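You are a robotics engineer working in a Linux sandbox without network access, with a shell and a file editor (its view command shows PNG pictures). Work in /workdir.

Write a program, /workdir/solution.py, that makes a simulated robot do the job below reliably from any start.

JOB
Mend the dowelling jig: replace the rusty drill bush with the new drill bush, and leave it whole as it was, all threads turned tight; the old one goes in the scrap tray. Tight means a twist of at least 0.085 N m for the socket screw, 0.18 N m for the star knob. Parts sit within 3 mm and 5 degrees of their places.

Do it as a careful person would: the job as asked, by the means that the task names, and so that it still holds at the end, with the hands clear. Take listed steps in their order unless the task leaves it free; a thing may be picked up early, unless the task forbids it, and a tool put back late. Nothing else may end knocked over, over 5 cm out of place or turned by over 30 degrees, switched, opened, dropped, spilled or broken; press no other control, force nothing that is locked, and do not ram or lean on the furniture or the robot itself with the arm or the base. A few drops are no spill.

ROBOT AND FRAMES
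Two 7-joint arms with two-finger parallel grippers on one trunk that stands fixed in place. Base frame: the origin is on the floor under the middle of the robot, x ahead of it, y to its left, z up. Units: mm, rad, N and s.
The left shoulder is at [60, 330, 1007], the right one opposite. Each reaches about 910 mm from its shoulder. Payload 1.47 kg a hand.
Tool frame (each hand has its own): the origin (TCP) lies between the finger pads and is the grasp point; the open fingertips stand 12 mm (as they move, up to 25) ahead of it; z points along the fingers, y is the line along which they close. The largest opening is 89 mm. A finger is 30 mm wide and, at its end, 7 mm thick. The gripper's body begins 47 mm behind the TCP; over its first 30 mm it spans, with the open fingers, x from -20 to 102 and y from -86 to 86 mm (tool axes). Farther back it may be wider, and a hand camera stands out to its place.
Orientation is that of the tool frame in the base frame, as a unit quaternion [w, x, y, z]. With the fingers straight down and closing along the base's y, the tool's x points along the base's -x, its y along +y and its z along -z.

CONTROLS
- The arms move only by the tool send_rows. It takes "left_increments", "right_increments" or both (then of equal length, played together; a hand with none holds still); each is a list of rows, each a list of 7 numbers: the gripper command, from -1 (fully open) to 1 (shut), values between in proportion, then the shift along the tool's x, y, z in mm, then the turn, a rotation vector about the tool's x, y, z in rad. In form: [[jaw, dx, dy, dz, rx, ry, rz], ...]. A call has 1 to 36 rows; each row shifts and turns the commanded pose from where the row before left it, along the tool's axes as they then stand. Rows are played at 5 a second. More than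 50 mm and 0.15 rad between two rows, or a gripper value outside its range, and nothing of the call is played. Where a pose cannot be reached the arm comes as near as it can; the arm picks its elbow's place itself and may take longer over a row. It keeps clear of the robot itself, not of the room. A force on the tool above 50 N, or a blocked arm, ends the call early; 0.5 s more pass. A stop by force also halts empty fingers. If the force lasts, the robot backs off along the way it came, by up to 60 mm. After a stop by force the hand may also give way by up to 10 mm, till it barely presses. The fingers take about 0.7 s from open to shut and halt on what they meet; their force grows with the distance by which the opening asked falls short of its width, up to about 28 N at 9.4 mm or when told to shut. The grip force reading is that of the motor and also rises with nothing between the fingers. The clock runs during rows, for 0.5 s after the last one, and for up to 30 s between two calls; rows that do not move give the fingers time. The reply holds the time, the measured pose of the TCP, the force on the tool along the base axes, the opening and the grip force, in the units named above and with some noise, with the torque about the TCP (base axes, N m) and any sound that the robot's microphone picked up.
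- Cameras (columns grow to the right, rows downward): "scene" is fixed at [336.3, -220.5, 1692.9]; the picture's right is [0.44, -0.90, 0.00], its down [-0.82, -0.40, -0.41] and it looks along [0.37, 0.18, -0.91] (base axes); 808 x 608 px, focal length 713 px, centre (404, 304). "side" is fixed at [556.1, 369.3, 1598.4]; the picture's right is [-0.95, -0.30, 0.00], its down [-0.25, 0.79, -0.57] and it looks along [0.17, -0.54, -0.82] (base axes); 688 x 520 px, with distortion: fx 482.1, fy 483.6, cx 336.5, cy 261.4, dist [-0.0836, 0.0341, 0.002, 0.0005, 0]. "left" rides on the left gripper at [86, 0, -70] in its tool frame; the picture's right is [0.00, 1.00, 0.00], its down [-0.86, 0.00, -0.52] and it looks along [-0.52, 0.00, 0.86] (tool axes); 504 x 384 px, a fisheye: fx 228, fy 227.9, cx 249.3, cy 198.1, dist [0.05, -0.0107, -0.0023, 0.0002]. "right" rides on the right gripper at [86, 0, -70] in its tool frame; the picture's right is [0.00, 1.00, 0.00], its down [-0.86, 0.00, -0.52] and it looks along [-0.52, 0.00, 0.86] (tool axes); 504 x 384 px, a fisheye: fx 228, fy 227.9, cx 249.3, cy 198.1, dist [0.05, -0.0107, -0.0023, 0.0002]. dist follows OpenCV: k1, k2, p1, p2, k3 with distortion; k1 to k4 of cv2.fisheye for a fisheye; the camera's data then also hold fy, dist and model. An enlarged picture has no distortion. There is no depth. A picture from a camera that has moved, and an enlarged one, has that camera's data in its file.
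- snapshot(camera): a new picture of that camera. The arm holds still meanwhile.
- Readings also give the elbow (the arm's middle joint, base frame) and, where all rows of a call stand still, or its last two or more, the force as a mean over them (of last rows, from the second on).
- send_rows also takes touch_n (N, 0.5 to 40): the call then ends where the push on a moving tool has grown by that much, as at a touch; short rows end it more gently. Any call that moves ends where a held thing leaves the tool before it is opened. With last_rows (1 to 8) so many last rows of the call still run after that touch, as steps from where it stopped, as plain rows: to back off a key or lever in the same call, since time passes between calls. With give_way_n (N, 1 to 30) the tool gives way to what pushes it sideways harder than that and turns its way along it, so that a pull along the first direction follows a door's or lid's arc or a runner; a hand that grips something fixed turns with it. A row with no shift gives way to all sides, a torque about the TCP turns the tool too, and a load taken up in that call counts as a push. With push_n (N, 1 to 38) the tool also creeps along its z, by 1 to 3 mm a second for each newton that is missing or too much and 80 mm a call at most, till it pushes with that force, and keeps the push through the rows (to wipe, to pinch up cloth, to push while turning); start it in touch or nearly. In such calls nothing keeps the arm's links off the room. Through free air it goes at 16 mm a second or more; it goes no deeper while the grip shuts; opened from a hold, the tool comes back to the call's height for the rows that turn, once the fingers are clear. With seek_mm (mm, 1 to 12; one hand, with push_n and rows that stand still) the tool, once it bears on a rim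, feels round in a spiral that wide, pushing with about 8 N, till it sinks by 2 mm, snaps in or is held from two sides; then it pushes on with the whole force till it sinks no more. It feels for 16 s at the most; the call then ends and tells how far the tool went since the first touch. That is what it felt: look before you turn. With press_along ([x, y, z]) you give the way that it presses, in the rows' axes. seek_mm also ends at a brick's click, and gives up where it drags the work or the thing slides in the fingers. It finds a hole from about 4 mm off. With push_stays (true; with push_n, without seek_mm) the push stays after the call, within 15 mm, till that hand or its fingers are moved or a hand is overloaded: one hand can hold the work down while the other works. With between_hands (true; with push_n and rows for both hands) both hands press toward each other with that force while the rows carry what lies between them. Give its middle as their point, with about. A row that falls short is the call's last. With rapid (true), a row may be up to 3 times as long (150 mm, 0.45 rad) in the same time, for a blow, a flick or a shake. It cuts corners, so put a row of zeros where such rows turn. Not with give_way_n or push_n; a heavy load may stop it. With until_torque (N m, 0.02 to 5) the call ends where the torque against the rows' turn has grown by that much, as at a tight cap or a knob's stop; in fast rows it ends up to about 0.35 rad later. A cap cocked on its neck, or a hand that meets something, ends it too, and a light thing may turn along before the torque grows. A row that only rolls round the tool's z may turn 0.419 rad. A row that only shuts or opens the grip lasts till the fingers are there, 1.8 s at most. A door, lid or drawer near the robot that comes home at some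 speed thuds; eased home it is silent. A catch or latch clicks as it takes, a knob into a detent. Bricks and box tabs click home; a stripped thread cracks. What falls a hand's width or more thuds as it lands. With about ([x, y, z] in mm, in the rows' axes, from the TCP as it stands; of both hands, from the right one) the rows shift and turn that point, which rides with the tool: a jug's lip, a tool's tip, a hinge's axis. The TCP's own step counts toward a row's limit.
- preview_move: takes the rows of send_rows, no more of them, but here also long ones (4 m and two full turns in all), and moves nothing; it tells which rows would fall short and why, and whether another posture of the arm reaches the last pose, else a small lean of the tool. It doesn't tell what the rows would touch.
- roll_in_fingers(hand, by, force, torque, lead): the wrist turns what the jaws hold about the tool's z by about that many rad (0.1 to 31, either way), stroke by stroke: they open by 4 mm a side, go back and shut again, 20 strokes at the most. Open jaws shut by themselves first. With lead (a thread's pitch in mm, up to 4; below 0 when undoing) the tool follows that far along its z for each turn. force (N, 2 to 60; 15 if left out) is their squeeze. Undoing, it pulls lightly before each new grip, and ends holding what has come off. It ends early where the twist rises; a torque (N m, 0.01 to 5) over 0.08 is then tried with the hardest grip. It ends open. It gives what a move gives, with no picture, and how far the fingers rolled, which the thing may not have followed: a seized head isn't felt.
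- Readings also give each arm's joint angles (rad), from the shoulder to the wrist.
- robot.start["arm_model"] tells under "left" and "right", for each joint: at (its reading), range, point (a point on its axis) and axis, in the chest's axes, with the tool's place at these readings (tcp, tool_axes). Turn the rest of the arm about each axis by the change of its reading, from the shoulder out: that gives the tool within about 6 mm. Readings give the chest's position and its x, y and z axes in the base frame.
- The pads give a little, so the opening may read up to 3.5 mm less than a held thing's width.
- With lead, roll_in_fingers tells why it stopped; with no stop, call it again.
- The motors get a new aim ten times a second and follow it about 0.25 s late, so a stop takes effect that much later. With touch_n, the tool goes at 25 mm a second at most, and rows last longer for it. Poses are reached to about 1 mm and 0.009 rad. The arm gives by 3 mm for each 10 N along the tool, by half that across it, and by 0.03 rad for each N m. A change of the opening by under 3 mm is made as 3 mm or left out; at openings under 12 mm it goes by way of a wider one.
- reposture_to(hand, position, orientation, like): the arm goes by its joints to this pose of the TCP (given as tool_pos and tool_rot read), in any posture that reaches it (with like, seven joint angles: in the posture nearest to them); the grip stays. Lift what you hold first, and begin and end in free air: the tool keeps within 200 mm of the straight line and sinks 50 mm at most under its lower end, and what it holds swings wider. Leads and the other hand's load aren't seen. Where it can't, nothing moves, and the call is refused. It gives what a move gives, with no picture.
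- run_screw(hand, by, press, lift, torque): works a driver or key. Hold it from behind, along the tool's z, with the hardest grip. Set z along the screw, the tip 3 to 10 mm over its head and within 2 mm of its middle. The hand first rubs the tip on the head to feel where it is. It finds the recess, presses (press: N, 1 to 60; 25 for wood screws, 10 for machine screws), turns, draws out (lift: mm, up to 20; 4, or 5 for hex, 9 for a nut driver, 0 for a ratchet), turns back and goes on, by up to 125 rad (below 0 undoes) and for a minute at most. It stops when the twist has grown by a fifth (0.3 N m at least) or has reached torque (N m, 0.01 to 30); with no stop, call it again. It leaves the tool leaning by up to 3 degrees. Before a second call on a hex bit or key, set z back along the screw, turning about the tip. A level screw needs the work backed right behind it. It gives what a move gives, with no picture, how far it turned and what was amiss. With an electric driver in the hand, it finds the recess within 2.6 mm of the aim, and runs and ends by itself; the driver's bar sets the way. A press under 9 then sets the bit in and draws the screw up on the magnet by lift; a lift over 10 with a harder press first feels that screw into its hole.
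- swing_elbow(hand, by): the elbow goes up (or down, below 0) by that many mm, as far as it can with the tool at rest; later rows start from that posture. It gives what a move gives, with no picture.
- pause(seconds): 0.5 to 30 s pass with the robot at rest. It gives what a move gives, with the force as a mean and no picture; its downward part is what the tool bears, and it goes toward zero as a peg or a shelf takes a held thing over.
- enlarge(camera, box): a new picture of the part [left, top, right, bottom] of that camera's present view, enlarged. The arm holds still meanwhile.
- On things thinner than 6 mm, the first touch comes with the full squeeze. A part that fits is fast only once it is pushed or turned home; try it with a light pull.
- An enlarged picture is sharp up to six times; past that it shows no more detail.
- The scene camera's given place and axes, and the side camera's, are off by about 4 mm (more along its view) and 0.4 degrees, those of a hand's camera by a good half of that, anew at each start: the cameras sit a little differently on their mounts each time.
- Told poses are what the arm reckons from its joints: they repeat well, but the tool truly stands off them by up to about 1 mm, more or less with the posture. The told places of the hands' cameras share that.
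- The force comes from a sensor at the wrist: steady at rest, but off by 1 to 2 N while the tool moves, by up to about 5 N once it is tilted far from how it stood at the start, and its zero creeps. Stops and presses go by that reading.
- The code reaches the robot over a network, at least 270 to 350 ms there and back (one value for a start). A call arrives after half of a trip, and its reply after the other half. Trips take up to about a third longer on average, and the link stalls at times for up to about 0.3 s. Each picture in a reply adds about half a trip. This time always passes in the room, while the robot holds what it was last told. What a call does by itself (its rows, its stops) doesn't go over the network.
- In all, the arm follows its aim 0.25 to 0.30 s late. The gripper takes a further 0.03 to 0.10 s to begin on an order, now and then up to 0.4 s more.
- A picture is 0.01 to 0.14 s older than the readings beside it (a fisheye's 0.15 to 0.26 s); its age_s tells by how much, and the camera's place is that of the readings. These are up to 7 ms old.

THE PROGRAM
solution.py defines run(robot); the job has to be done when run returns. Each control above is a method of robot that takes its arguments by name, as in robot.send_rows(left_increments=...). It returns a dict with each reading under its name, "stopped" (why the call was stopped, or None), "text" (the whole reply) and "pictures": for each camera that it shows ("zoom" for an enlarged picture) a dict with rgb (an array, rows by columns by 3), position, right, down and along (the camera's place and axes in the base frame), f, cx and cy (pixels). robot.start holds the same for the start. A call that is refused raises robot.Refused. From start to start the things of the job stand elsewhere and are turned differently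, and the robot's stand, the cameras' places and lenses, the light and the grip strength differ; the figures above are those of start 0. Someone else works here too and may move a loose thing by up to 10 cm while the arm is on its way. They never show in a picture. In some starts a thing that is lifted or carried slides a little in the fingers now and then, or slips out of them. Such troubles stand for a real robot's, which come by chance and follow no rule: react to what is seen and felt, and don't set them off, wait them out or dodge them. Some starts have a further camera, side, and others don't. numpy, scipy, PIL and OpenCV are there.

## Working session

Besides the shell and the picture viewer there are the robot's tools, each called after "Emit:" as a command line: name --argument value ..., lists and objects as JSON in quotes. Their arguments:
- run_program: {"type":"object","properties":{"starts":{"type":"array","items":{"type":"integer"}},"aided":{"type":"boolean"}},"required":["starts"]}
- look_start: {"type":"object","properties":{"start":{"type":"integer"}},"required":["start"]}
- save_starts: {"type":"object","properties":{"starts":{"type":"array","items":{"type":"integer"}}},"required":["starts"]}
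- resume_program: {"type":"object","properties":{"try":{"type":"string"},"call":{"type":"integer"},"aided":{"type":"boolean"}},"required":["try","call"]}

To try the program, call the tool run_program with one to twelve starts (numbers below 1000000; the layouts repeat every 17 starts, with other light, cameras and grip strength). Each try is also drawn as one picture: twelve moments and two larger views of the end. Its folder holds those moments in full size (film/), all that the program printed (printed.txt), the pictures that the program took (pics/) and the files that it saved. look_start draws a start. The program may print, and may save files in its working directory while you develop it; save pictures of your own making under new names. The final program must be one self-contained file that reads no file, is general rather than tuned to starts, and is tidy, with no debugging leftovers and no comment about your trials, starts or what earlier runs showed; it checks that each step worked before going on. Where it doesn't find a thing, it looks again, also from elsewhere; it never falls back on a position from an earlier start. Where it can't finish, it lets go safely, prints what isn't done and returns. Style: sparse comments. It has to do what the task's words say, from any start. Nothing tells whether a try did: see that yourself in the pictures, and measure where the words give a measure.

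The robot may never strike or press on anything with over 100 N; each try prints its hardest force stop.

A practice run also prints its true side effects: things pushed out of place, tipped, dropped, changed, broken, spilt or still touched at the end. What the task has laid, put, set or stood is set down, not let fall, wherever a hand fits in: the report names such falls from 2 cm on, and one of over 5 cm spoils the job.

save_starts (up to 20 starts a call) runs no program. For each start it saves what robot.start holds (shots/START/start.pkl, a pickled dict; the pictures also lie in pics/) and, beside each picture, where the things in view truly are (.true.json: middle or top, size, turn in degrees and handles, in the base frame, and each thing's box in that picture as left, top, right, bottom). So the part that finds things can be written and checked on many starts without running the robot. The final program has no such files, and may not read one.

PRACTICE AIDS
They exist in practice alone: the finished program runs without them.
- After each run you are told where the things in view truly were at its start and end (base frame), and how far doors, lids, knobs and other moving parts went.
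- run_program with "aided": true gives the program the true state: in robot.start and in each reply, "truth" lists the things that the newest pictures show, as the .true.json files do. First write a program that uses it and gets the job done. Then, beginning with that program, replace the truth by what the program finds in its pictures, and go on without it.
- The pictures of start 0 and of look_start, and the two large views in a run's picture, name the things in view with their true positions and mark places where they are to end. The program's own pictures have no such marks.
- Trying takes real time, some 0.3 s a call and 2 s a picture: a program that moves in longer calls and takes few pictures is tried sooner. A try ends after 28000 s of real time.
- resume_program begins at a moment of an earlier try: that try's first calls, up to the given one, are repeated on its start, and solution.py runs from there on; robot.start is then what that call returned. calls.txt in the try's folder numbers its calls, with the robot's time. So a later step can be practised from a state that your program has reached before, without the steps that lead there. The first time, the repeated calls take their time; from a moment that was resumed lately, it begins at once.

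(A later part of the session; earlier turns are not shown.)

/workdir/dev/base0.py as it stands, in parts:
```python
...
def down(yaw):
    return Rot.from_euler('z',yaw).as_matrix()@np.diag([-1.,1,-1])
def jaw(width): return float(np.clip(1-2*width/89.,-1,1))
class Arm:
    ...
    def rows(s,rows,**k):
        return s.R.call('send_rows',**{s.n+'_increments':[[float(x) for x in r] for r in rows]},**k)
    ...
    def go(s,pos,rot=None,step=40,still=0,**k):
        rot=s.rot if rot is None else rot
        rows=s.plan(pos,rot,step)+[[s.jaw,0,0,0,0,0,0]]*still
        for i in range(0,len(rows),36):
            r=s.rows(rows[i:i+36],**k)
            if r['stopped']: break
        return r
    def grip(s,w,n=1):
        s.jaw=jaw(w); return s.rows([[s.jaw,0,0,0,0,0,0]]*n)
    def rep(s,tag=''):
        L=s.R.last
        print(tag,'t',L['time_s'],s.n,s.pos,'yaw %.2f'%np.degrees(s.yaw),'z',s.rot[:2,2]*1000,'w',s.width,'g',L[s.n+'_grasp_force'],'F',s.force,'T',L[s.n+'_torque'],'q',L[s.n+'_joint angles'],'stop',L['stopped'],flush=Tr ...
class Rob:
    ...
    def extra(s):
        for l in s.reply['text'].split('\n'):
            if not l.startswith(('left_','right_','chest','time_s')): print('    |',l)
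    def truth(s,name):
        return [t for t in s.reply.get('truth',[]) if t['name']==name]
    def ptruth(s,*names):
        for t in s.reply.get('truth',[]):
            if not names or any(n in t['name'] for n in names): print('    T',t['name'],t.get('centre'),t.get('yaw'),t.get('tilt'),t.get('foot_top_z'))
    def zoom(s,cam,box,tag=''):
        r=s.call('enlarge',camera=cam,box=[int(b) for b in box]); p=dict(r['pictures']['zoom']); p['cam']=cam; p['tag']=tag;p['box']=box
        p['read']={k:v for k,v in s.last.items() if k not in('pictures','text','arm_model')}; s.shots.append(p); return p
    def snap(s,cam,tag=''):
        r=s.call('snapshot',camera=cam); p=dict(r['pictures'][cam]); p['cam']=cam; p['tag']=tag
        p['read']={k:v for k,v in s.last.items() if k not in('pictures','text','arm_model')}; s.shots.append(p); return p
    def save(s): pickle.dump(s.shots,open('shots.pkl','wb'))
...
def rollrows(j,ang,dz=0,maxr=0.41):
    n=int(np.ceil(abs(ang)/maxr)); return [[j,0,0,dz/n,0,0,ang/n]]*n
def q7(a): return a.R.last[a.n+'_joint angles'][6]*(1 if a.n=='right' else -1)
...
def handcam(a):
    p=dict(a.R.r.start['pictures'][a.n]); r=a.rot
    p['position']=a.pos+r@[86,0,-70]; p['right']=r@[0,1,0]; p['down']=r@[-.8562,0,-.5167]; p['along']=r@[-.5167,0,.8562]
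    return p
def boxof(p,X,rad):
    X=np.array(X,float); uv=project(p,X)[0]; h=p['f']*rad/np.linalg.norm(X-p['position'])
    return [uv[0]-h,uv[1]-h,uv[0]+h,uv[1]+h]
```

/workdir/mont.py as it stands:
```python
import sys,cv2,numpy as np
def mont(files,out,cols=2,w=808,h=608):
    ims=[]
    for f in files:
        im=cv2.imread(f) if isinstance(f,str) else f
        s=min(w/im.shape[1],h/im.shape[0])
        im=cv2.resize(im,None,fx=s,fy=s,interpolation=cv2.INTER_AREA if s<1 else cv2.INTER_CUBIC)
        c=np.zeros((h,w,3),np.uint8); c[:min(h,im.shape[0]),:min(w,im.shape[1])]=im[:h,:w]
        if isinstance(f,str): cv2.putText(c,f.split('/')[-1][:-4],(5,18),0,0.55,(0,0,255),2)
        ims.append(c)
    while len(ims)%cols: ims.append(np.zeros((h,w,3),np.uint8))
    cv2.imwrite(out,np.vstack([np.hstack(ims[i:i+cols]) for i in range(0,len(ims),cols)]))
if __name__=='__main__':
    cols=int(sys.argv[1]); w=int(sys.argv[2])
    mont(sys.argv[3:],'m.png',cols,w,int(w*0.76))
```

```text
grip 8.6 tcp [684.7 146.9 799.5] w 13.2 26.3 bush [685.0, 147.0, 769.0] 1 rel [  0.3   0.1 -30.5] jig [605.0, -185.0, 782.0] -95.0 None
lift 10.6 tcp [685.1 146.6 838.9] w 13.2 25.9 bush [685.0, 146.0, 808.0] 1 rel [ -0.1  -0.6 -30.9] jig [605.0, -185.0, 782.0] -95.0 None
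carried 12.2 tcp [655.1  56.9 879.1] w 13.2 26.3 bush [655.0, 57.0, 848.0] 1 rel [ -0.1   0.1 -31.1] jig [605.0, -185.0, 782.0] -95.0 None
back 13.8 tcp [685.1 146.9 839. ] w 13.2 26.1 bush [685.0, 147.0, 808.0] 1 rel [ -0.1   0.1 -31. ] jig [605.0, -185.0, 782.0] -95.0 None
carried 15.4 tcp [655.3  57.  879. ] w 13.2 26.0 bush [655.0, 57.0, 849.0] 1 rel [ -0.3   0.  -30. ] jig [605.0, -185.0, 782.0] -95.0 None
back 17.6 tcp [684.  146.5 839.2] w 13.2 26.2 bush [684.0, 147.0, 809.0] 1 rel [  0.    0.5 -30.2] jig [605.0, -185.0, 782.0] -95.0 None
down 20.4 tcp [686.  147.1 800.9] w 13.2 25.4 bush [686.0, 147.0, 770.0] 1 rel [  0.   -0.1 -30.9] jig [605.0, -185.0, 782.0] -95.0 None
left 22.9 tcp [683.2 146.7 877.7] w 39.7 0.1 bush [686.0, 147.0, 769.0] 0 rel [   2.8    0.3 -108.7] jig [605.0, -185.0, 782.0] -95.0 None
jig t 28.6 right [ 605.  -184.5  899.8] yaw -4.93 z [ 4.   -0.17] w 88.8 g 0.2 F [-0.4 -0.2 -0.2] T [0.04, -0.06, 0.0] q [-1.925, -0.808, 1.868, 1.7, 0.812, 1.264, 2.986] stop None
jig t 30.5 right [ 604.9 -185.6  899.9] yaw -22.15 z [ 1.19 -4.31] w 88.8 g 0.0 F [-0.3 -0.6 -0.5] T [0.06, -0.04, -0.02] q [-1.943, -1.536, 1.246, 1.646, 1.506, 1.888, 3.067] stop None
jig t 32.1 right [ 605.1 -185.1  900.1] yaw -22.15 z [0. 0.] w 88.8 g 0.1 F [-0.1 -0.1 -0.1] T [0.02, -0.02, 0.01] q [-1.944, -1.532, 1.248, 1.642, 1.506, 1.89, 3.065] stop None
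end 32.1 tcp [481.  250.  999.4] w 39.7 0.0 bush [686.0, 147.0, 769.0] 0 rel [ 205.  -103.  -230.4] jig [605.0, -185.0, 782.0] -95.0 None

start 10: the program ran to its end; ended at 36 s after 24 calls; force stops 0; side effects: none; picture: runs/007_start10/film.png
truly, at the start (base frame, mm): dowelling jig body middle [648.0, -256.0, 782.0], turned -57.0 degrees; drill bush middle [622.0, -235.0, 779.0], turned -57.0 degrees; drill bush middle [728.0, 188.0, 760.0], turned 95.0 degrees; drill bush middle [658.0, -289.0, 779.0], turned -57.0 degrees; keeper plate middle [648.0, -256.0, 792.0], turned -57.0 degrees; stop bar middle [663.0, -247.0, 801.0], turned -57.0 degrees; socket screw middle [609.0, -214.0, 786.0], turned -57.0 degrees; socket screw middle [671.0, -309.0, 786.0], turned -57.0 degrees; star knob middle [662.0, -247.0, 820.0], turned -57.0 degrees; rusty drill bush middle [640.0, -262.0, 779.0], turned -57.0 degrees; scrap tray top [790.0, -400.0, 753.0], turned -90.0 degrees; tee handle hex key middle [633.0, -399.0, 810.0], turned -90.0 degrees; jig repair job board middle [705.0, -150.0, 767.0], turned -90.0 degrees
truly, at the end (base frame, mm): dowelling jig body middle [648.0, -256.0, 782.0], turned -57.0 degrees; drill bush middle [622.0, -235.0, 779.0], turned -57.0 degrees; drill bush middle [709.0, 136.0, 769.0], turned 92.0 degrees; drill bush middle [658.0, -289.0, 779.0], turned -57.0 degrees; keeper plate middle [648.0, -256.0, 792.0], turned -57.0 degrees; stop bar middle [663.0, -247.0, 801.0], turned -57.0 degrees; socket screw middle [609.0, -214.0, 786.0], turned -57.0 degrees; socket screw middle [671.0, -309.0, 786.0], turned -57.0 degrees; star knob middle [662.0, -247.0, 820.0], turned -57.0 degrees; rusty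 drill bush middle [640.0, -262.0, 779.0], turned -57.0 degrees; scrap tray top [790.0, -400.0, 753.0], turned -90.0 degrees; tee handle hex key middle [633.0, -399.0, 810.0], turned -90.0 degrees; jig repair job board middle [705.0, -150.0, 767.0], turned -90.0 degrees; scrap tray middle [790.0, -400.0, 760.0], turned -90.0 degrees; care kit job board middle [705.0, -205.0, 540.0], turned -90.0 degrees; dowelling jig leaflet middle [1008.0, -70.0, 873.0], turned -96.0 degrees
start 0.0 tcp [ 462.8   -1.1 1096.8] w 88.8 0.0 bush [728.0, 188.0, 760.0] 0 rel [ 265.2  189.1 -336.8] jig [648.0, -256.0, 782.0] -57.0 None
over 3.4 tcp [727.3 189.2 869.3] w 39.9 0.1 bush [728.0, 188.0, 760.0] 0 rel [   0.7   -1.2 -109.3] jig [648.0, -256.0, 782.0] -57.0 None
near 4.9 tcp [730.3 186.7 834.8] w 40.5 0.0 bush [728.0, 188.0, 760.0] 0 rel [ -2.3   1.3 -74.8] jig [648.0, -256.0, 782.0] -57.0 None
grip 8.8 tcp [728.1 188.  790.5] w 13.2 27.5 bush [728.0, 189.0, 760.0] 0 rel [ -0.1   1.  -30.5] jig [648.0, -256.0, 782.0] -57.0 None
lift 10.8 tcp [727.9 188.  829.2] w 13.2 27.9 bush [727.0, 189.0, 799.0] 0 rel [ -0.9   1.  -30.2] jig [648.0, -256.0, 782.0] -57.0 None
carried 12.7 tcp [698.4  98.6 871.3] w 0.0 21.7 bush [709.0, 136.0, 769.0] 0 rel [  10.6   37.4 -102.3] jig [648.0, -256.0, 782.0] -57.0 stopped in row 3 (left hand): the held thing left the tool; the commanded pose is now the measured one
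back 14.9 tcp [727.5 187.7 830. ] w 0.0 20.8 bush [709.0, 136.0, 769.0] 0 rel [-18.5 -51.7 -61. ] jig [648.0, -256.0, 782.0] -57.0 None
carried 16.5 tcp [698.8  97.1 870.2] w 0.0 20.9 bush [709.0, 136.0, 769.0] 0 rel [  10.2   38.9 -101.2] jig [648.0, -256.0, 782.0] -57.0 None
back 18.1 tcp [727.5 188.6 830.3] w 0.0 21.2 bush [709.0, 136.0, 769.0] 0 rel [-18.5 -52.6 -61.3] jig [648.0, -256.0, 782.0] -57.0 None
down 20.1 tcp [728.5 187.1 792.4] w 0.0 21.4 bush [709.0, 136.0, 769.0] 0 rel [-19.5 -51.1 -23.4] jig [648.0, -256.0, 782.0] -57.0 None
left 23.5 tcp [728.6 187.9 870. ] w 39.9 0.0 bush [709.0, 136.0, 769.0] 0 rel [ -19.6  -51.9 -101. ] jig [648.0, -256.0, 782.0] -57.0 None
jig t 28.9 right [ 647.6 -256.6  899.4] yaw 32.88 z [1.35 2.48] w 88.8 g 0.1 F [-0.3  0.5  0.1] T [-0.09, -0.04, 0.0] q [-0.532, 0.634, 0.852, 1.587, -0.508, 1.155, 3.002] stop None
jig t 32.7 right [ 646.4 -256.9  899.7] yaw -26.71 z [0.46 1.95] w 88.8 g 0.0 F [ 0.   0.2 -0.4] T [-0.03, -0.02, 0.0] q [0.99, 1.497, -1.859, 1.517, 1.511, 1.862, 3.061] stop None
jig t 35.0 right [ 646.2 -256.4  899.2] yaw -26.71 z [0.46 1.95] w 88.8 g 0.1 F [ 0.   0.  -0.3] T [0.0, 0.0, 0.0] q [0.991, 1.496, -1.859, 1.517, 1.511, 1.862, 3.061] stop None
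end 35.0 tcp [479.3 250.1 999.3] w 39.9 0.1 bush [709.0, 136.0, 769.0] 0 rel [ 229.7 -114.1 -230.3] jig [648.0, -256.0, 782.0] -57.0 None

start 11: the program ran to its end; ended at 35 s after 24 calls; force stops 0; side effects: none; picture: runs/007_start11/film.png
truly, at the start (base frame, mm): dowelling jig body middle [644.0, 41.0, 782.0], turned -83.0 degrees; drill bush middle [630.0, 71.0, 779.0], turned -83.0 degrees; drill bush middle [734.0, 241.0, 769.0], turned 176.0 degrees; drill bush middle [638.0, 8.0, 779.0], turned -83.0 degrees; keeper plate middle [644.0, 41.0, 792.0], turned -83.0 degrees; stop bar middle [661.0, 43.0, 801.0], turned -83.0 degrees; socket screw middle [628.0, 96.0, 786.0], turned -83.0 degrees; socket screw middle [641.0, -17.0, 786.0], turned -83.0 degrees; star knob middle [661.0, 43.0, 820.0], turned -83.0 degrees; rusty drill bush middle [634.0, 39.0, 779.0], turned -83.0 degrees; scrap tray top [790.0, -300.0, 753.0], turned -90.0 degrees; tee handle hex key middle [633.0, -299.0, 810.0], turned -90.0 degrees; jig repair job board middle [705.0, -50.0, 767.0], turned -90.0 degrees
truly, at the end (base frame, mm): dowelling jig body middle [644.0, 41.0, 782.0], turned -83.0 degrees; drill bush middle [630.0, 71.0, 779.0], turned -83.0 degrees; drill bush middle [735.0, 242.0, 769.0], turned 176.0 degrees; drill bush middle [638.0, 8.0, 779.0], turned -83.0 degrees; keeper plate middle [644.0, 41.0, 792.0], turned -83.0 degrees; stop bar middle [661.0, 43.0, 801.0], turned -83.0 degrees; socket screw middle [628.0, 96.0, 786.0], turned -83.0 degrees; socket screw middle [641.0, -17.0, 786.0], turned -83.0 degrees; star knob middle [661.0, 43.0, 820.0], turned -83.0 degrees; rusty drill bush middle [634.0, 39.0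, 779.0], turned -83.0 degrees; scrap tray top [790.0, -300.0, 753.0], turned -90.0 degrees; jig repair job board middle [705.0, -50.0, 767.0], turned -90.0 degrees; tee handle hex key middle [633.0, -299.0, 810.0], turned -90.0 degrees; box divider middle [580.0, -105.0, 555.0], turned -90.0 degrees; dowelling jig leaflet middle [1027.0, 11.0, 873.0], turned -94.0 degrees; scrap tray middle [790.0, -300.0, 760.0], turned -90.0 degrees
start 0.0 tcp [ 408.   219.  1029.4] w 88.7 0.0 bush [734.0, 241.0, 769.0] 0 rel [ 326.    22.  -260.4] jig [644.0, 41.0, 782.0] -83.0 None
over 3.2 tcp [733.9 241.2 878.6] w 40.5 0.1 bush [734.0, 241.0, 769.0] 0 rel [   0.1   -0.2 -109.6] jig [644.0, 41.0, 782.0] -83.0 None
near 5.5 tcp [734.4 240.4 840. ] w 40.5 0.2 bush [734.0, 241.0, 769.0] 0 rel [ -0.4   0.6 -71. ] jig [644.0, 41.0, 782.0] -83.0 None
grip 10.2 tcp [733.6 240.1 799.7] w 13.9 28.1 bush [734.0, 241.0, 769.0] 1 rel [  0.4   0.9 -30.7] jig [644.0, 41.0, 782.0] -83.0 None
lift 12.1 tcp [734.1 241.8 839.2] w 13.9 27.9 bush [735.0, 242.0, 809.0] 1 rel [  0.9   0.2 -30.2] jig [644.0, 41.0, 782.0] -83.0 None
carried 14.4 tcp [702.8 151.2 878.8] w 13.9 28.2 bush [704.0, 152.0, 848.0] 1 rel [  1.2   0.8 -30.8] jig [644.0, 41.0, 782.0] -83.0 None
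back 16.6 tcp [734.5 240.  839.5] w 13.9 27.9 bush [735.0, 240.0, 809.0] 1 rel [  0.5   0.  -30.5] jig [644.0, 41.0, 782.0] -83.0 None
carried 18.1 tcp [703.9 151.8 879. ] w 13.9 27.4 bush [705.0, 152.0, 849.0] 1 rel [  1.1   0.2 -30. ] jig [644.0, 41.0, 782.0] -83.0 None
back 19.5 tcp [734.1 239.4 840.1] w 13.9 28.0 bush [735.0, 240.0, 810.0] 0 rel [  0.9   0.6 -30.1] jig [644.0, 41.0, 782.0] -83.0 None
down 21.4 tcp [734.6 242.3 799.6] w 13.9 27.9 bush [735.0, 242.0, 769.0] 0 rel [  0.4  -0.3 -30.6] jig [644.0, 41.0, 782.0] -83.0 None
left 24.1 tcp [733.1 240.6 878.6] w 40.0 0.0 bush [735.0, 242.0, 769.0] 0 rel [   1.9    1.4 -109.6] jig [644.0, 41.0, 782.0] -83.0 None
jig t 29.8 right [644.4  41.2 900.9] yaw 7.11 z [3.99 0.25] w 88.7 g 0.1 F [ 0.2 -0.2  0.3] T [0.04, 0.03, -0.01] q [0.869, 1.019, -0.721, 0.838, 0.602, 1.442, -2.915] stop None
jig t 32.0 right [643.9  41.8 901. ] yaw -83.19 z [ 0.17 -2.82] w 88.7 g 0.1 F [ 0.  -0.2  0. ] T [0.04, 0.0, 0.01] q [0.925, 1.082, -0.916, 0.815, 0.775, 1.501, -1.382] stop None
jig t 34.3 right [643.8  41.3 901. ] yaw -173.00 z [-0.12  2.  ] w 88.7 g 0.1 F [ 0.1 -0.1  0. ] T [0.01, 0.01, 0.0] q [0.958, 1.126, -1.056, 0.815, 0.906, 1.541, 0.15] stop None
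end 34.3 tcp [479.7 250.1 999.1] w 40.0 0.0 bush [735.0, 242.0, 769.0] 0 rel [ 255.3   -8.1 -230.1] jig [644.0, 41.0, 782.0] -83.0 None

start 12: the program ran to its end; ended at 36 s after 24 calls; force stops 0; side effects: none; picture: runs/007_start12/film.png
truly, at the start (base frame, mm): dowelling jig body middle [671.0, 27.0, 782.0], turned -63.0 degrees; drill bush middle [648.0, 52.0, 779.0], turned -63.0 degrees; drill bush middle [758.0, 246.0, 760.0], turned 16.0 degrees; drill bush middle [677.0, -6.0, 779.0], turned -63.0 degrees; keeper plate middle [671.0, 28.0, 792.0], turned -63.0 degrees; stop bar middle [687.0, 35.0, 801.0], turned -63.0 degrees; socket screw middle [637.0, 74.0, 786.0], turned -63.0 degrees; socket screw middle [688.0, -28.0, 786.0], turned -63.0 degrees; star knob middle [687.0, 35.0, 820.0], turned -63.0 degrees; rusty drill bush middle [662.0, 23.0, 779.0], turned -63.0 degrees; scrap tray top [790.0, -350.0, 753.0], turned -90.0 degrees; tee handle hex key middle [633.0, -349.0, 810.0], turned -90.0 degrees; jig repair job board middle [705.0, -100.0, 767.0], turned -90.0 degrees
truly, at the end (base frame, mm): dowelling jig body middle [671.0, 27.0, 782.0], turned -63.0 degrees; drill bush middle [648.0, 52.0, 779.0], turned -63.0 degrees; drill bush middle [757.0, 248.0, 760.0], turned 18.0 degrees; drill bush middle [677.0, -6.0, 779.0], turned -63.0 degrees; keeper plate middle [671.0, 28.0, 792.0], turned -63.0 degrees; stop bar middle [687.0, 35.0, 801.0], turned -63.0 degrees; socket screw middle [637.0, 74.0, 786.0], turned -63.0 degrees; socket screw middle [688.0, -28.0, 786.0], turned -63.0 degrees; star knob middle [687.0, 35.0, 820.0], turned -63.0 degrees; rusty drill bush middle [662.0, 23.0,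 779.0], turned -63.0 degrees; scrap tray top [790.0, -350.0, 753.0], turned -90.0 degrees; jig repair job board middle [705.0, -100.0, 767.0], turned -90.0 degrees; dowelling jig leaflet middle [1028.0, -21.0, 873.0], turned -101.0 degrees; tee handle hex key middle [633.0, -349.0, 810.0], turned -90.0 degrees; care kit job board middle [705.0, -155.0, 540.0], turned -90.0 degrees; scrap tray middle [790.0, -350.0, 760.0], turned -90.0 degrees
start 0.0 tcp [ 453.6  209.6 1054.2] w 88.8 0.0 bush [758.0, 246.0, 760.0] 0 rel [ 304.4   36.4 -294.2] jig [671.0, 27.0, 782.0] -63.0 None
over 3.9 tcp [758.2 244.8 870.7] w 39.6 0.1 bush [758.0, 246.0, 760.0] 0 rel [  -0.2    1.2 -110.7] jig [671.0, 27.0, 782.0] -63.0 None
near 5.8 tcp [757.7 246.  830.9] w 39.6 0.1 bush [758.0, 246.0, 760.0] 0 rel [  0.3   0.  -70.9] jig [671.0, 27.0, 782.0] -63.0 None
grip 10.7 tcp [758.6 246.1 790.7] w 13.6 28.0 bush [758.0, 246.0, 760.0] 0 rel [ -0.6  -0.1 -30.7] jig [671.0, 27.0, 782.0] -63.0 None
lift 12.7 tcp [758.3 247.1 830.5] w 13.6 28.5 bush [757.0, 247.0, 799.0] 0 rel [ -1.3  -0.1 -31.5] jig [671.0, 27.0, 782.0] -63.0 None
carried 14.1 tcp [727.9 157.4 869.8] w 13.6 27.6 bush [727.0, 157.0, 839.0] 0 rel [ -0.9  -0.4 -30.8] jig [671.0, 27.0, 782.0] -63.0 None
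back 15.7 tcp [758.  243.6 829.9] w 13.6 27.9 bush [757.0, 244.0, 799.0] 0 rel [ -1.    0.4 -30.9] jig [671.0, 27.0, 782.0] -63.0 None
carried 17.9 tcp [728.  157.3 870.3] w 13.6 27.7 bush [728.0, 157.0, 839.0] 0 rel [  0.   -0.3 -31.3] jig [671.0, 27.0, 782.0] -63.0 None
back 20.2 tcp [758.2 243.5 830.7] w 13.6 27.8 bush [757.0, 243.0, 800.0] 0 rel [ -1.2  -0.5 -30.7] jig [671.0, 27.0, 782.0] -63.0 None
down 22.9 tcp [758.2 248.1 791.4] w 13.6 27.9 bush [758.0, 248.0, 760.0] 0 rel [ -0.2  -0.1 -31.4] jig [671.0, 27.0, 782.0] -63.0 None
left 25.4 tcp [757.6 246.  870. ] w 39.6 0.1 bush [757.0, 248.0, 760.0] 0 rel [  -0.6    2.  -110. ] jig [671.0, 27.0, 782.0] -63.0 None
jig t 30.8 right [671.1  26.8 900.2] yaw 27.07 z [3.89 0.94] w 88.8 g 0.0 F [0.1 0.  0.5] T [0.0, 0.01, 0.0] q [0.492, 1.079, 0.119, 0.583, -0.106, 1.482, -3.056] stop None
jig t 33.2 right [671.   27.3 900.5] yaw -62.93 z [-0.38 -4.46] w 88.8 g 0.1 F [0.4 0.  0. ] T [0.01, 0.05, 0.01] q [0.545, 1.11, -0.052, 0.522, 0.044, 1.513, -1.525] stop None
jig t 35.7 right [670.6  27.2 899.4] yaw -153.18 z [-3.89 -0.93] w 88.8 g 0.2 F [-0.1  0.1 -0.5] T [-0.01, -0.01, 0.0] q [0.586, 1.107, -0.208, 0.536, 0.185, 1.51, 0.012] stop None
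end 35.7 tcp [ 480.3  248.9 1000. ] w 39.6 0.0 bush [757.0, 248.0, 760.0] 0 rel [ 276.7   -0.9 -240. ] jig [671.0, 27.0, 782.0] -63.0 None
```

```bash
cd /workdir; ls runs
```

```text
002_start0
003_start0
004_start0
005_start0
006_start0
007_start1
007_start10
007_start11
007_start12
007_start2
007_start3
007_start4
007_start5
007_start6
007_start7
007_start8
007_start9
```

```bash
cd /workdir; cat > dims.py <<'E'
import json,numpy as np
acc={}
for i in range(17):
    T=json.load(open(f'shots/{i}/pics/000_scene.true.json'))['things']
    b=[t for t in T if t['name']=='dowelling jig body'][0]; y=np.radians(b['yaw']); c=np.array(b['centre'][:2])
    Rm=np.array([[np.cos(y),np.sin(y)],[-np.sin(y),np.cos(y)]])
    for t in T:
        if 'centre' in t:
            d=Rm@(np.array(t['centre'][:2])-c)
            if np.hypot(*d)<80: acc.setdefault((t['name'],int(round(d[0]/20))),[]).append(d)
for k,v in acc.items(): print(k,np.mean(v,0).round(2),np.std(v,0).round(2),len(v))
E
python3 dims.py
cd dev; cat >> base0.py <<'E'
LOG=open('log.txt','w')
_print=print
def print(*a,**k):
    k.pop('flush',None); _print(*a,file=LOG,flush=True,**k)
UV={'dowelling jig body':[(0,0)],'keeper plate':[(0,0)],'stop bar':[(0,17.5)],'socket screw':[(-57,-10),(57,-10)],'drill bush':[(-32,-10),(32,-10)],'rusty drill bush':[(0,-10)]}
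def jigtruth(R):
    b=R.truth('dowelling jig body')[0]; y=np.radians(b['yaw']); c=np.array(b['centre'][:2]); A=[];B=[]
    for t in R.reply['truth']:
        for uv in UV.get(t['name'],[]):
            p=c+np.array([[np.cos(y),-np.sin(y)],[np.sin(y),np.cos(y)]])@uv
            if np.linalg.norm(p-t['centre'][:2])<2: A.append(uv);B.append(t['centre'][:2])
    A=np.array(A,float);B=np.array(B); a=A-A.mean(0); b=B-B.mean(0)
    if len(A)>2: y=np.arctan2((a[:,0]*b[:,1]-a[:,1]*b[:,0]).sum(),(a*b).sum())
    M=np.array([[np.cos(y),-np.sin(y)],[np.sin(y),np.cos(y)]]); c=B.mean(0)-M@A.mean(0)
    return (lambda u,v,z: np.array([*(c+M@[u,v]),z])),y
def near_yaw(a,y,per,q=0):
    want=a.yaw+(q7(a)-q); return y+per*round((want-y)/per)
def goy(a,pos,yaw,**k):
    d=yaw-a.yaw
    if abs(d)>1.5: a.rows(rollrows(a.jaw,-d))
    return a.go(pos,down(yaw),**k)
E
cat > e6.py <<'E'
def run(robot):
    R=Rob(robot); R.reply=robot.start; a=R.right; a.jaw=1
    a.go([700,-230,860],a.rot); a.go([700,-230,785],step=20); a.go([700,-230,775],step=2,touch_n=2); a.rep('knob down'); a.grip(42); a.go([700,-230,870]); R.ptruth('knob')
    R.snap('right'); J,y=jigtruth(R); Y=near_yaw(a,y,np.pi); a.jaw=jaw(28)
    goy(a,J(0,17.5,870),Y); R.zoom('right',boxof(handcam(a),J(0,0,793),85),'noknob')
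    a.go(J(0,17.5,825.5),down(Y),step=15,still=1); a.rep('bar'); a.grip(0); a.rep('grip')
    a.go(J(0,17.5,860),down(Y),step=5,still=2); a.rep('lift'); R.ptruth('bar','body')
    R.zoom('right',[140,60,360,280],'barheld')
    a.go([600,-230,860]); a.go([600,-230,786],step=20); a.go([600,-230,778],step=2,touch_n=2); a.rep('bar down'); a.grip(30); a.go([600,-230,870]); R.ptruth('bar','body')
    J,y=jigtruth(R); a.jaw=jaw(17)
    Y=near_yaw(a,y,np.pi,1.0)
    goy(a,J(57,-10,850),Y); R.zoom('right',boxof(handcam(a),J(0,0,793),85),'nobar')
    a.go(J(57,-10,818.8),down(Y),step=10,still=1); a.rep('at')
    a.go(J(57,-10,818.8),down(Y),step=10,still=1); a.rep('at')
    R.zoom('right',[200,170,300,270])
    print('CALL',R.ncall)
    a.grip(0,1); a.rep('grip')
    R.zoom('right',[200,170,300,270])
    def sc():
        t=[t for t in R.truth('socket screw') if t['centre'][1]<-120]
        print('      ',[(x['centre'],x['yaw']) for x in t],[(x['centre'],x['yaw']) for x in R.truth('dowelling jig body')])
    for d in [-0.02]*8+[-0.1]*2+[-0.4]*2+[0.4]*2+[0.1]*3+[0.05]*16+[-0.05]*6:
        a.rows([[1,0,0,0,0,0,d]]); L=R.last
        print('%.2f'%d,L['time_s'],'yaw %.1f'%np.degrees(a.yaw),L['right_torque'],a.force,a.width,L['right_grasp_force'],end=''); sc()
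        if 'sound' in L['text']: R.extra()
    R.zoom('right',[200,170,300,270])
    R.save()
E
cat base0.py e6.py > ../solution.py
```

```text
('dowelling jig body', 0) [0. 0.] [0. 0.] 17
('drill bush', -2) [-32.07  -9.87] [0.39 0.39] 17
('drill bush', 2) [31.94 -9.96] [0.47 0.41] 17
('keeper plate', 0) [-0.1   0.13] [0.26 0.29] 17
('stop bar', 0) [ 0.06 17.19] [0.35 0.44] 17
('socket screw', -3) [-56.94  -9.67] [0.34 0.51] 17
('socket screw', 3) [ 56.89 -10.22] [0.32 0.54] 17
('star knob', 0) [ 0.08 17.12] [0.27 0.36] 17
('rusty drill bush', 0) [ -0.08 -10.06] [0.41 0.4 ] 17
('jig repair job board', 2) [45.64 50.76] [0. 0.] 1
('jig repair job board', -4) [-72.68 -21.96] [0. 0.] 1
('jig repair job board', -1) [-14.14  45.25] [0. 0.] 1
('jig repair job board', -3) [-64.15  10.45] [0. 0.] 1
('jig repair job board', 0) [3.7  9.13] [0. 0.] 1
```

Emit:
resume_program --try "006_start0" --call 59 --aided true

```text
start 0: the program crashed; ended at 128 s after 8 calls; force stops 0; side effects: none; picture: runs/008_start0/film.png
truly, at the start (base frame, mm): dowelling jig body middle [637.0, -106.0, 782.0], turned -43.0 degrees; drill bush middle [607.0, -91.0, 779.0], turned -43.0 degrees; drill bush middle [662.0, 167.0, 769.0], turned -64.0 degrees; drill bush middle [654.0, -135.0, 779.0], turned -43.0 degrees; keeper plate middle [637.0, -106.0, 792.0], turned -43.0 degrees; stop bar middle [649.0, -93.0, 801.0], turned -43.0 degrees; socket screw middle [589.0, -74.0, 786.0], turned -43.0 degrees; socket screw middle [672.0, -152.0, 786.0], turned -43.0 degrees; star knob middle [649.0, -93.0, 820.0], turned -43.0 degrees; rusty drill bush middle [630.0, -113.0, 779.0], turned -43.0 degrees; scrap tray top [790.0, -350.0, 753.0], turned -90.0 degrees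; tee handle hex key middle [633.0, -349.0, 810.0], turned -90.0 degrees; jig repair job board middle [705.0, -100.0, 767.0], turned -90.0 degrees
truly, at the end (base frame, mm): dowelling jig body middle [638.0, -105.0, 782.0], turned -43.0 degrees; drill bush middle [608.0, -90.0, 779.0], turned -43.0 degrees; drill bush middle [662.0, 167.0, 769.0], turned -64.0 degrees; drill bush middle [655.0, -134.0, 779.0], turned -43.0 degrees; keeper plate middle [638.0, -105.0, 792.0], turned -43.0 degrees; stop bar middle [649.0, -93.0, 801.0], turned -43.0 degrees; socket screw middle [590.0, -73.0, 786.0], turned -43.0 degrees; socket screw middle [673.0, -152.0, 786.0], turned -43.0 degrees; star knob middle [699.0, -229.0, 760.0], turned -163.0 degrees; rusty drill bush middle [631.0, -112.0, 779.0], turned -43.0 degrees; scrap tray top [790.0, -350.0, 753.0], turned -90.0 degrees; jig repair job board middle [705.0, -100.0, 767.0], turned -90.0 degrees; tee handle hex key middle [633.0, -349.0, 810.0], turned -90.0 degrees; scrap tray middle [790.0, -350.0, 760.0], turned -90.0 degrees; care kit job board middle [705.0, -155.0, 540.0], turned -90.0 degrees; dowelling jig leaflet middle [1015.0, -93.0, 873.0], turned -94.0 degrees
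Traceback (most recent call last):
  File "solution.py", line 109, in run
    goy(a,J(0,17.5,870),Y); R.zoom('right',boxof(handcam(a),J(0,0,793),85),'noknob')
                                                 ~~~~~~~^^^
  File "solution.py", line 78, in handcam
    p=dict(a.R.r.start['pictures'][a.n]); r=a.rot
           ~~~~~~~~~~~~~~~~~~~~~~~^^^^^
KeyError: 'right'
```

```bash
cd /workdir; d=$(ls -dt runs/* | head -1); echo $d; cut -c1-170 $d/log.txt; python3 mont.py 3 600 $d/pics/*zoom.png; tail -1 $d/calls.txt
```

```text
runs/008_start0
knob down t 120.3 right [ 699.8 -229.4  781. ] yaw -42.35 z [-3.31 -3.01] w 27.6 g 27.4 F [ 0.4 -0.4  0. ] T [0.06, 0.02, 0.01] q [0.728, 1.058, -0.897, 1.333, 0.841, 1.1
    T star knob [699.0, -229.0, 760.0] -163.0 0 [749.0, 771.0]
67 127.6 s send_rows
```

View /workdir/m.png

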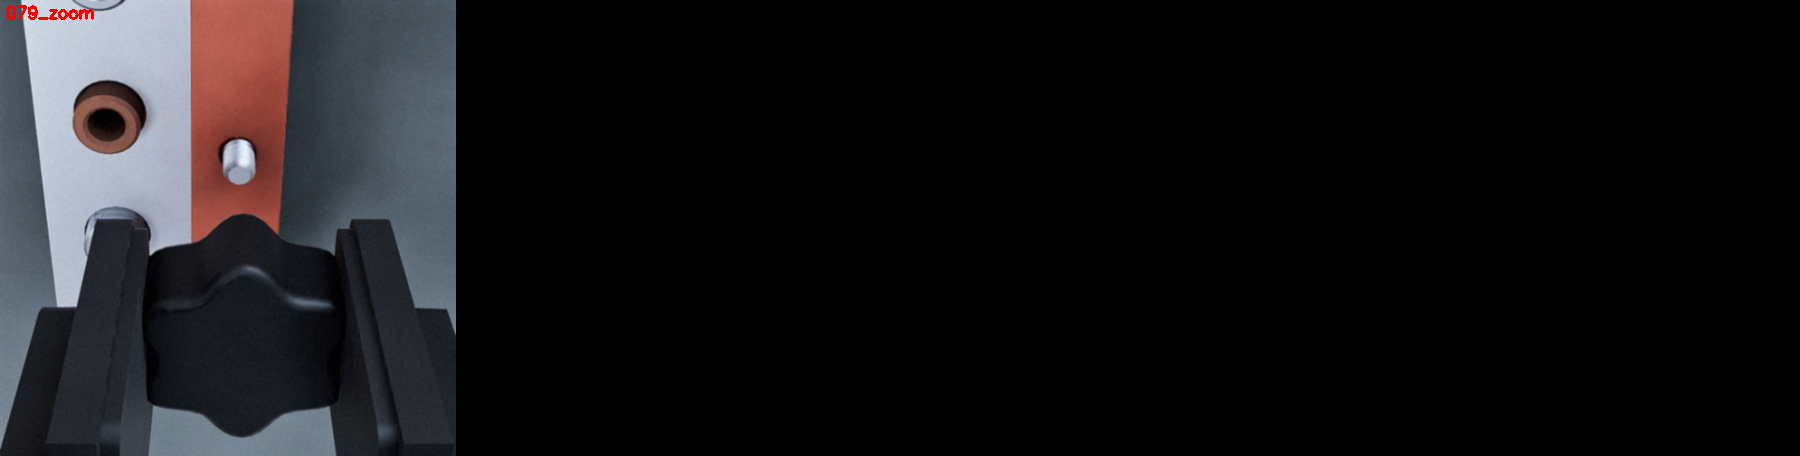

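```bash
cd /workdir/dev; sed -i "s/p=dict(a.R.r.start\['pictures'\]\[a.n\]); r=a.rot/p=dict(f=228.,fy=227.9,cx=249.3,cy=198.1,dist=[0.05,-0.0107,-0.0023,0.0002],model='fisheye'); r=a.rot/; s/(0,17.5)/(0,17)/" base0.py; sed -i 's/17\.5/17/g' e6.py; cat base0.py e6.py > ../solution.py
```

```text
(no output)
```

Emit:
resume_program --try "006_start0" --call 59 --aided true

```text
start 0: the program ran to its end; ended at 191 s after 65 calls; force stops 0; side effects: jig screw1 is still touched; picture: runs/009_start0/film.png
truly, at the start (base frame, mm): dowelling jig body middle [637.0, -106.0, 782.0], turned -43.0 degrees; drill bush middle [607.0, -91.0, 779.0], turned -43.0 degrees; drill bush middle [662.0, 167.0, 769.0], turned -64.0 degrees; drill bush middle [654.0, -135.0, 779.0], turned -43.0 degrees; keeper plate middle [637.0, -106.0, 792.0], turned -43.0 degrees; stop bar middle [649.0, -93.0, 801.0], turned -43.0 degrees; socket screw middle [589.0, -74.0, 786.0], turned -43.0 degrees; socket screw middle [672.0, -152.0, 786.0], turned -43.0 degrees; star knob middle [649.0, -93.0, 820.0], turned -43.0 degrees; rusty drill bush middle [630.0, -113.0, 779.0], turned -43.0 degrees; scrap tray top [790.0, -350.0, 753.0], turned -90.0 degrees; tee handle hex key middle [633.0, -349.0, 810.0], turned -90.0 degrees; jig repair job board middle [705.0, -100.0, 767.0], turned -90.0 degrees
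truly, at the end (base frame, mm): dowelling jig body middle [638.0, -105.0, 782.0], turned -43.0 degrees; drill bush middle [608.0, -90.0, 779.0], turned -43.0 degrees; drill bush middle [662.0, 167.0, 769.0], turned -64.0 degrees; drill bush middle [655.0, -134.0, 779.0], turned -42.0 degrees; keeper plate middle [638.0, -105.0, 792.0], turned -43.0 degrees; stop bar middle [600.0, -229.0, 757.0], turned -43.0 degrees; socket screw middle [590.0, -73.0, 786.0], turned -43.0 degrees; socket screw middle [673.0, -151.0, 786.0], turned -41.0 degrees; star knob middle [698.0, -230.0, 760.0], turned -163.0 degrees; rusty drill bush middle [631.0, -112.0, 779.0], turned -43.0 degrees; scrap tray top [790.0, -350.0, 753.0], turned -90.0 degrees; jig repair job board middle [705.0, -100.0, 767.0], turned -90.0 degrees; tee handle hex key middle [633.0, -349.0, 810.0], turned -90.0 degrees; scrap tray middle [790.0, -350.0, 760.0], turned -90.0 degrees; care kit job board middle [705.0, -155.0, 540.0], turned -90.0 degrees; dowelling jig leaflet middle [1015.0, -93.0, 873.0], turned -94.0 degrees
```

```bash
cd /workdir; d=$(ls -dt runs/* | head -1); echo $d; cut -c1-150 $d/log.txt; python3 mont.py 3 600 $(ls $d/pics/*zoom.png | tail -6); tail -1 $d/calls.txt
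```

```text
runs/009_start0
knob down t 120.1 right [ 699.3 -230.2  781. ] yaw -42.45 z [-3.31 -3.  ] w 27.6 g 27.4 F [ 0.6 -0.6 -0.2] T [0.08, 0.06, 0.0] q [0.728, 1.056, -0.897
    T star knob [699.0, -230.0, 760.0] -163.0 0 [749.0, 771.0]
bar t 129.7 right [649.7 -93.2 825.9] yaw 136.57 z [-3.72  1.48] w 27.6 g 0.0 F [ 0.4 -0.2 -0.1] T [0.04, 0.07, 0.0] q [1.122, 1.197, -1.293, 1.361, 1
grip t 130.9 right [649.7 -92.9 826.3] yaw 136.67 z [-1.86  0.74] w 18.0 g 28.6 F [ 0.55 -0.18  0.  ] T [0.0, 0.06, 0.01] q [1.124, 1.197, -1.295, 1.3
lift t 133.6 right [649.8 -93.5 859.9] yaw 136.67 z [-3.72  1.48] w 18.0 g 27.7 F [ 0.49 -0.41 -0.57] T [0.05, 0.06, 0.0] q [1.117, 1.147, -1.316, 1.3
    T dowelling jig body [638.0, -105.0, 782.0] -43.0 0 [749.0, 816.0]
    T stop bar [649.0, -93.0, 835.0] -43.0 0 [827.0, 843.0]
bar down t 139.1 right [ 600.3 -229.8  782.1] yaw 136.67 z [-3.72  1.48] w 18.0 g 27.9 F [ 0.1 -0.6  0.1] T [0.08, 0.02, 0.0] q [1.19, 1.15, -1.311, 1
    T dowelling jig body [638.0, -105.0, 782.0] -43.0 0 [749.0, 816.0]
    T stop bar [600.0, -230.0, 757.0] -43.0 0 [749.0, 765.0]
at t 145.7 right [ 673.2 -151.9  819.1] yaw 136.57 z [ 1.86 -0.74] w 16.7 g 0.1 F [ 0.3 -0.3  0.1] T [0.05, 0.04, 0.0] q [1.014, 1.199, -1.272, 1.354,
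at t 147.0 right [ 672.7 -150.9  819.4] yaw 136.57 z [ 1.86 -0.74] w 16.7 g 0.0 F [ 0.5 -0.3  0. ] T [0.04, 0.08, 0.01] q [1.016, 1.197, -1.272, 1.356
CALL 23
grip t 148.7 right [ 672.7 -151.   819.4] yaw 136.57 z [ 1.86 -0.74] w 9.9 g 28.1 F [ 0.22 -0.49  0.09] T [0.05, 0.06, 0.01] q [1.016, 1.197, -1.272, 
-0.02 150.2 yaw 137.5 [0.03, 0.11, -0.01] [ 0.6 -0.4  0. ] 9.9 27.8       [([673.0, -151.0, 786.0], -42.0)] [([638.0, -105.0, 782.0], -43.0)]
-0.02 151.3 yaw 138.6 [0.01, 0.07, -0.01] [ 0.6 -0.2  0.2] 9.9 27.8       [([673.0, -151.0, 786.0], -41.0)] [([638.0, -105.0, 782.0], -43.0)]
-0.02 152.3 yaw 139.8 [0.06, 0.09, -0.01] [ 0.8 -0.4  0.3] 9.9 27.5       [([673.0, -151.0, 786.0], -40.0)] [([638.0, -105.0, 782.0], -43.0)]
-0.02 153.4 yaw 140.8 [0.05, 0.07, -0.01] [ 0.6 -0.5  0.6] 9.9 27.5       [([673.0, -151.0, 786.0], -39.0)] [([638.0, -105.0, 782.0], -43.0)]
-0.02 154.4 yaw 142.0 [0.05, 0.11, 0.01] [ 1.2 -0.5 -0.1] 9.9 27.5       [([673.0, -151.0, 786.0], -38.0)] [([638.0, -105.0, 782.0], -43.0)]
-0.02 155.5 yaw 143.2 [0.1, 0.07, -0.01] [ 0.7 -0.9  0.3] 9.9 27.9       [([673.0, -151.0, 786.0], -37.0)] [([638.0, -105.0, 782.0], -43.0)]
-0.02 156.6 yaw 144.4 [0.06, 0.05, -0.01] [ 0.3 -0.6  0. ] 9.9 27.9       [([673.0, -151.0, 786.0], -36.0)] [([638.0, -105.0, 782.0], -43.0)]
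-0.02 157.6 yaw 145.4 [0.02, 0.04, -0.01] [ 0.3 -0.4 -0.1] 9.9 28.3       [([673.0, -151.0, 786.0], -35.0)] [([638.0, -105.0, 782.0], -43.0)]
-0.10 158.7 yaw 151.2 [0.05, 0.01, 0.01] [ 0.3 -0.3  0.2] 9.9 28.5       [([673.0, -151.0, 786.0], -29.0)] [([638.0, -105.0, 782.0], -43.0)]
-0.10 159.7 yaw 157.2 [0.01, 0.03, -0.01] [ 0.4 -0.1  0.2] 9.9 28.0       [([673.0, -151.0, 786.0], -23.0)] [([638.0, -105.0, 782.0], -43.0)]
-0.40 160.8 yaw -179.9 [0.07, 0.07, 0.03] [ 1.5 -0.6  0.5] 9.9 27.9       [([673.0, -151.0, 786.0], -4.0)] [([638.0, -105.0, 782.0], -43.0)]
-0.40 161.8 yaw -156.9 [0.01, 0.06, 0.0] [ 0.3 -0.4  2.4] 9.9 27.9       [([673.0, -151.0, 786.0], 19.0)] [([638.0, -105.0, 782.0], -43.0)]
0.40 162.9 yaw -179.8 [0.07, 0.09, 0.03] [ 0.5 -0.6  2.4] 9.9 27.8       [([673.0, -151.0, 786.0], -4.0)] [([638.0, -105.0, 782.0], -43.0)]
0.40 164.1 yaw 157.0 [0.04, 0.05, 0.02] [ 1.8 -0.6  0. ] 9.9 27.8       [([673.0, -151.0, 786.0], -27.0)] [([638.0, -105.0, 782.0], -43.0)]
0.10 165.2 yaw 151.3 [0.08, 0.06, 0.02] [ 0.6 -0.8 -0.3] 9.9 27.5       [([673.0, -151.0, 786.0], -33.0)] [([638.0, -105.0, 782.0], -43.0)]
0.10 166.2 yaw 145.7 [0.1, 0.14, 0.03] [ 1.  -0.7 -0.2] 9.9 28.1       [([673.0, -151.0, 786.0], -39.0)] [([638.0, -105.0, 782.0], -43.0)]
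0.10 167.3 yaw 139.8 [0.1, 0.15, 0.04] [ 1.3 -0.6  0.2] 9.9 28.3       [([673.0, -151.0, 786.0], -44.0)] [([638.0, -105.0, 782.0], -43.0)]
0.05 168.4 yaw 137.2 [0.07, 0.06, 0.04] [ 0.5 -0.2  0.4] 9.9 28.1       [([673.0, -151.0, 786.0], -47.0)] [([638.0, -105.0, 782.0], -43.0)]
0.05 169.4 yaw 134.4 [0.1, 0.04, 0.04] [ 0.2 -0.8  0.1] 9.9 27.8       [([673.0, -151.0, 786.0], -50.0)] [([638.0, -105.0, 782.0], -43.0)]
0.05 170.6 yaw 131.3 [0.1, 0.08, 0.08] [ 0.6 -0.8 -0.2] 9.9 28.1       [([673.0, -151.0, 786.0], -53.0)] [([638.0, -105.0, 782.0], -43.0)]
0.05 171.6 yaw 128.7 [0.05, 0.04, 0.09] [ 0.3 -0.4  0.1] 9.9 28.6       [([673.0, -151.0, 786.0], -55.0)] [([638.0, -105.0, 782.0], -43.0)]
0.05 172.7 yaw 125.9 [0.06, 0.08, 0.05] [ 0.8 -0.5  0.2] 9.9 27.9       [([673.0, -151.0, 786.0], -58.0)] [([638.0, -105.0, 782.0], -43.0)]
0.05 173.7 yaw 122.8 [0.04, 0.09, 0.05] [ 0.5 -0.1  0.2] 9.9 28.3       [([673.0, -151.0, 786.0], -59.0)] [([638.0, -105.0, 782.0], -43.0)]
0.05 174.8 yaw 120.3 [0.09, 0.1, 0.04] [ 0.6 -0.3  0. ] 9.9 28.2       [([673.0, -151.0, 786.0], -59.0)] [([638.0, -105.0, 782.0], -43.0)]
0.05 175.8 yaw 117.1 [0.09, 0.06, 0.04] [ 0.3 -0.5  0.3] 9.9 28.3       [([673.0, -151.0, 786.0], -59.0)] [([638.0, -105.0, 782.0], -43.0)]
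0.05 176.9 yaw 114.4 [0.09, 0.11, 0.04] [ 0.6 -0.3  0.3] 9.6 27.6       [([673.0, -151.0, 786.0], -59.0)] [([638.0, -105.0, 782.0], -43.0)]
0.05 177.9 yaw 111.3 [0.1, 0.09, 0.01] [-0.2 -0.5  2.1] 9.6 28.1       [([673.0, -151.0, 786.0], -59.0)] [([638.0, -105.0, 782.0], -43.0)]
0.05 179.0 yaw 108.6 [0.12, 0.07, 0.01] [ 0.8 -0.5  0.4] 9.6 27.8       [([673.0, -151.0, 786.0], -59.0)] [([638.0, -105.0, 782.0], -43.0)]
0.05 180.1 yaw 105.4 [0.12, 0.1, -0.02] [-0.2 -0.9  1.4] 9.6 28.3       [([673.0, -151.0, 786.0], -59.0)] [([638.0, -105.0, 782.0], -43.0)]
0.05 181.1 yaw 102.9 [0.04, 0.02, 0.0] [ 0.1 -0.7  2.4] 9.3 28.4       [([673.0, -151.0, 786.0], -59.0)] [([638.0, -105.0, 782.0], -43.0)]
0.05 182.2 yaw 99.8 [0.11, 0.1, -0.01] [ 1.3 -0.9  0.6] 9.3 28.0       [([673.0, -151.0, 786.0], -59.0)] [([638.0, -105.0, 782.0], -43.0)]
0.05 183.2 yaw 97.0 [0.05, 0.0, -0.04] [ 0.6 -2.   1.4] 8.7 27.8       [([673.0, -151.0, 786.0], -59.0)] [([638.0, -105.0, 782.0], -43.0)]
0.05 184.3 yaw 94.2 [0.0, 0.02, 0.0] [ 1.5 -2.5  2.6] 8.7 28.2       [([673.0, -151.0, 786.0], -59.0)] [([638.0, -105.0, 782.0], -43.0)]
-0.05 185.3 yaw 96.9 [0.03, 0.06, 0.01] [ 1.5 -2.5  2.6] 8.7 27.6       [([673.0, -151.0, 786.0], -56.0)] [([638.0, -105.0, 782.0], -43.0)]
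-0.05 186.4 yaw 99.7 [0.07, 0.04, -0.04] [ 1.9 -3.   2.5] 8.7 27.9       [([673.0, -151.0, 786.0], -53.0)] [([638.0, -105.0, 782.0], -43.0)]
-0.05 187.4 yaw 102.7 [0.04, 0.06, -0.02] [ 1.  -1.6  3. ] 8.7 27.9       [([673.0, -151.0, 786.0], -50.0)] [([638.0, -105.0, 782.0], -43.0)]
-0.05 188.5 yaw 105.5 [0.05, 0.15, -0.02] [ 1.2 -2.   3.1] 8.7 27.6       [([673.0, -151.0, 786.0], -47.0)] [([638.0, -105.0, 782.0], -43.0)]
-0.05 189.5 yaw 108.4 [0.03, 0.02, -0.01] [ 0.8 -1.6  3.2] 8.7 28.1       [([673.0, -151.0, 786.0], -44.0)] [([638.0, -105.0, 782.0], -43.0)]
-0.05 190.6 yaw 111.1 [0.03, 0.11, -0.01] [ 1.5 -1.9  2.8] 8.7 28.4       [([673.0, -151.0, 786.0], -42.0)] [([638.0, -105.0, 782.0], -43.0)]
124 190.9 s enlarge
```

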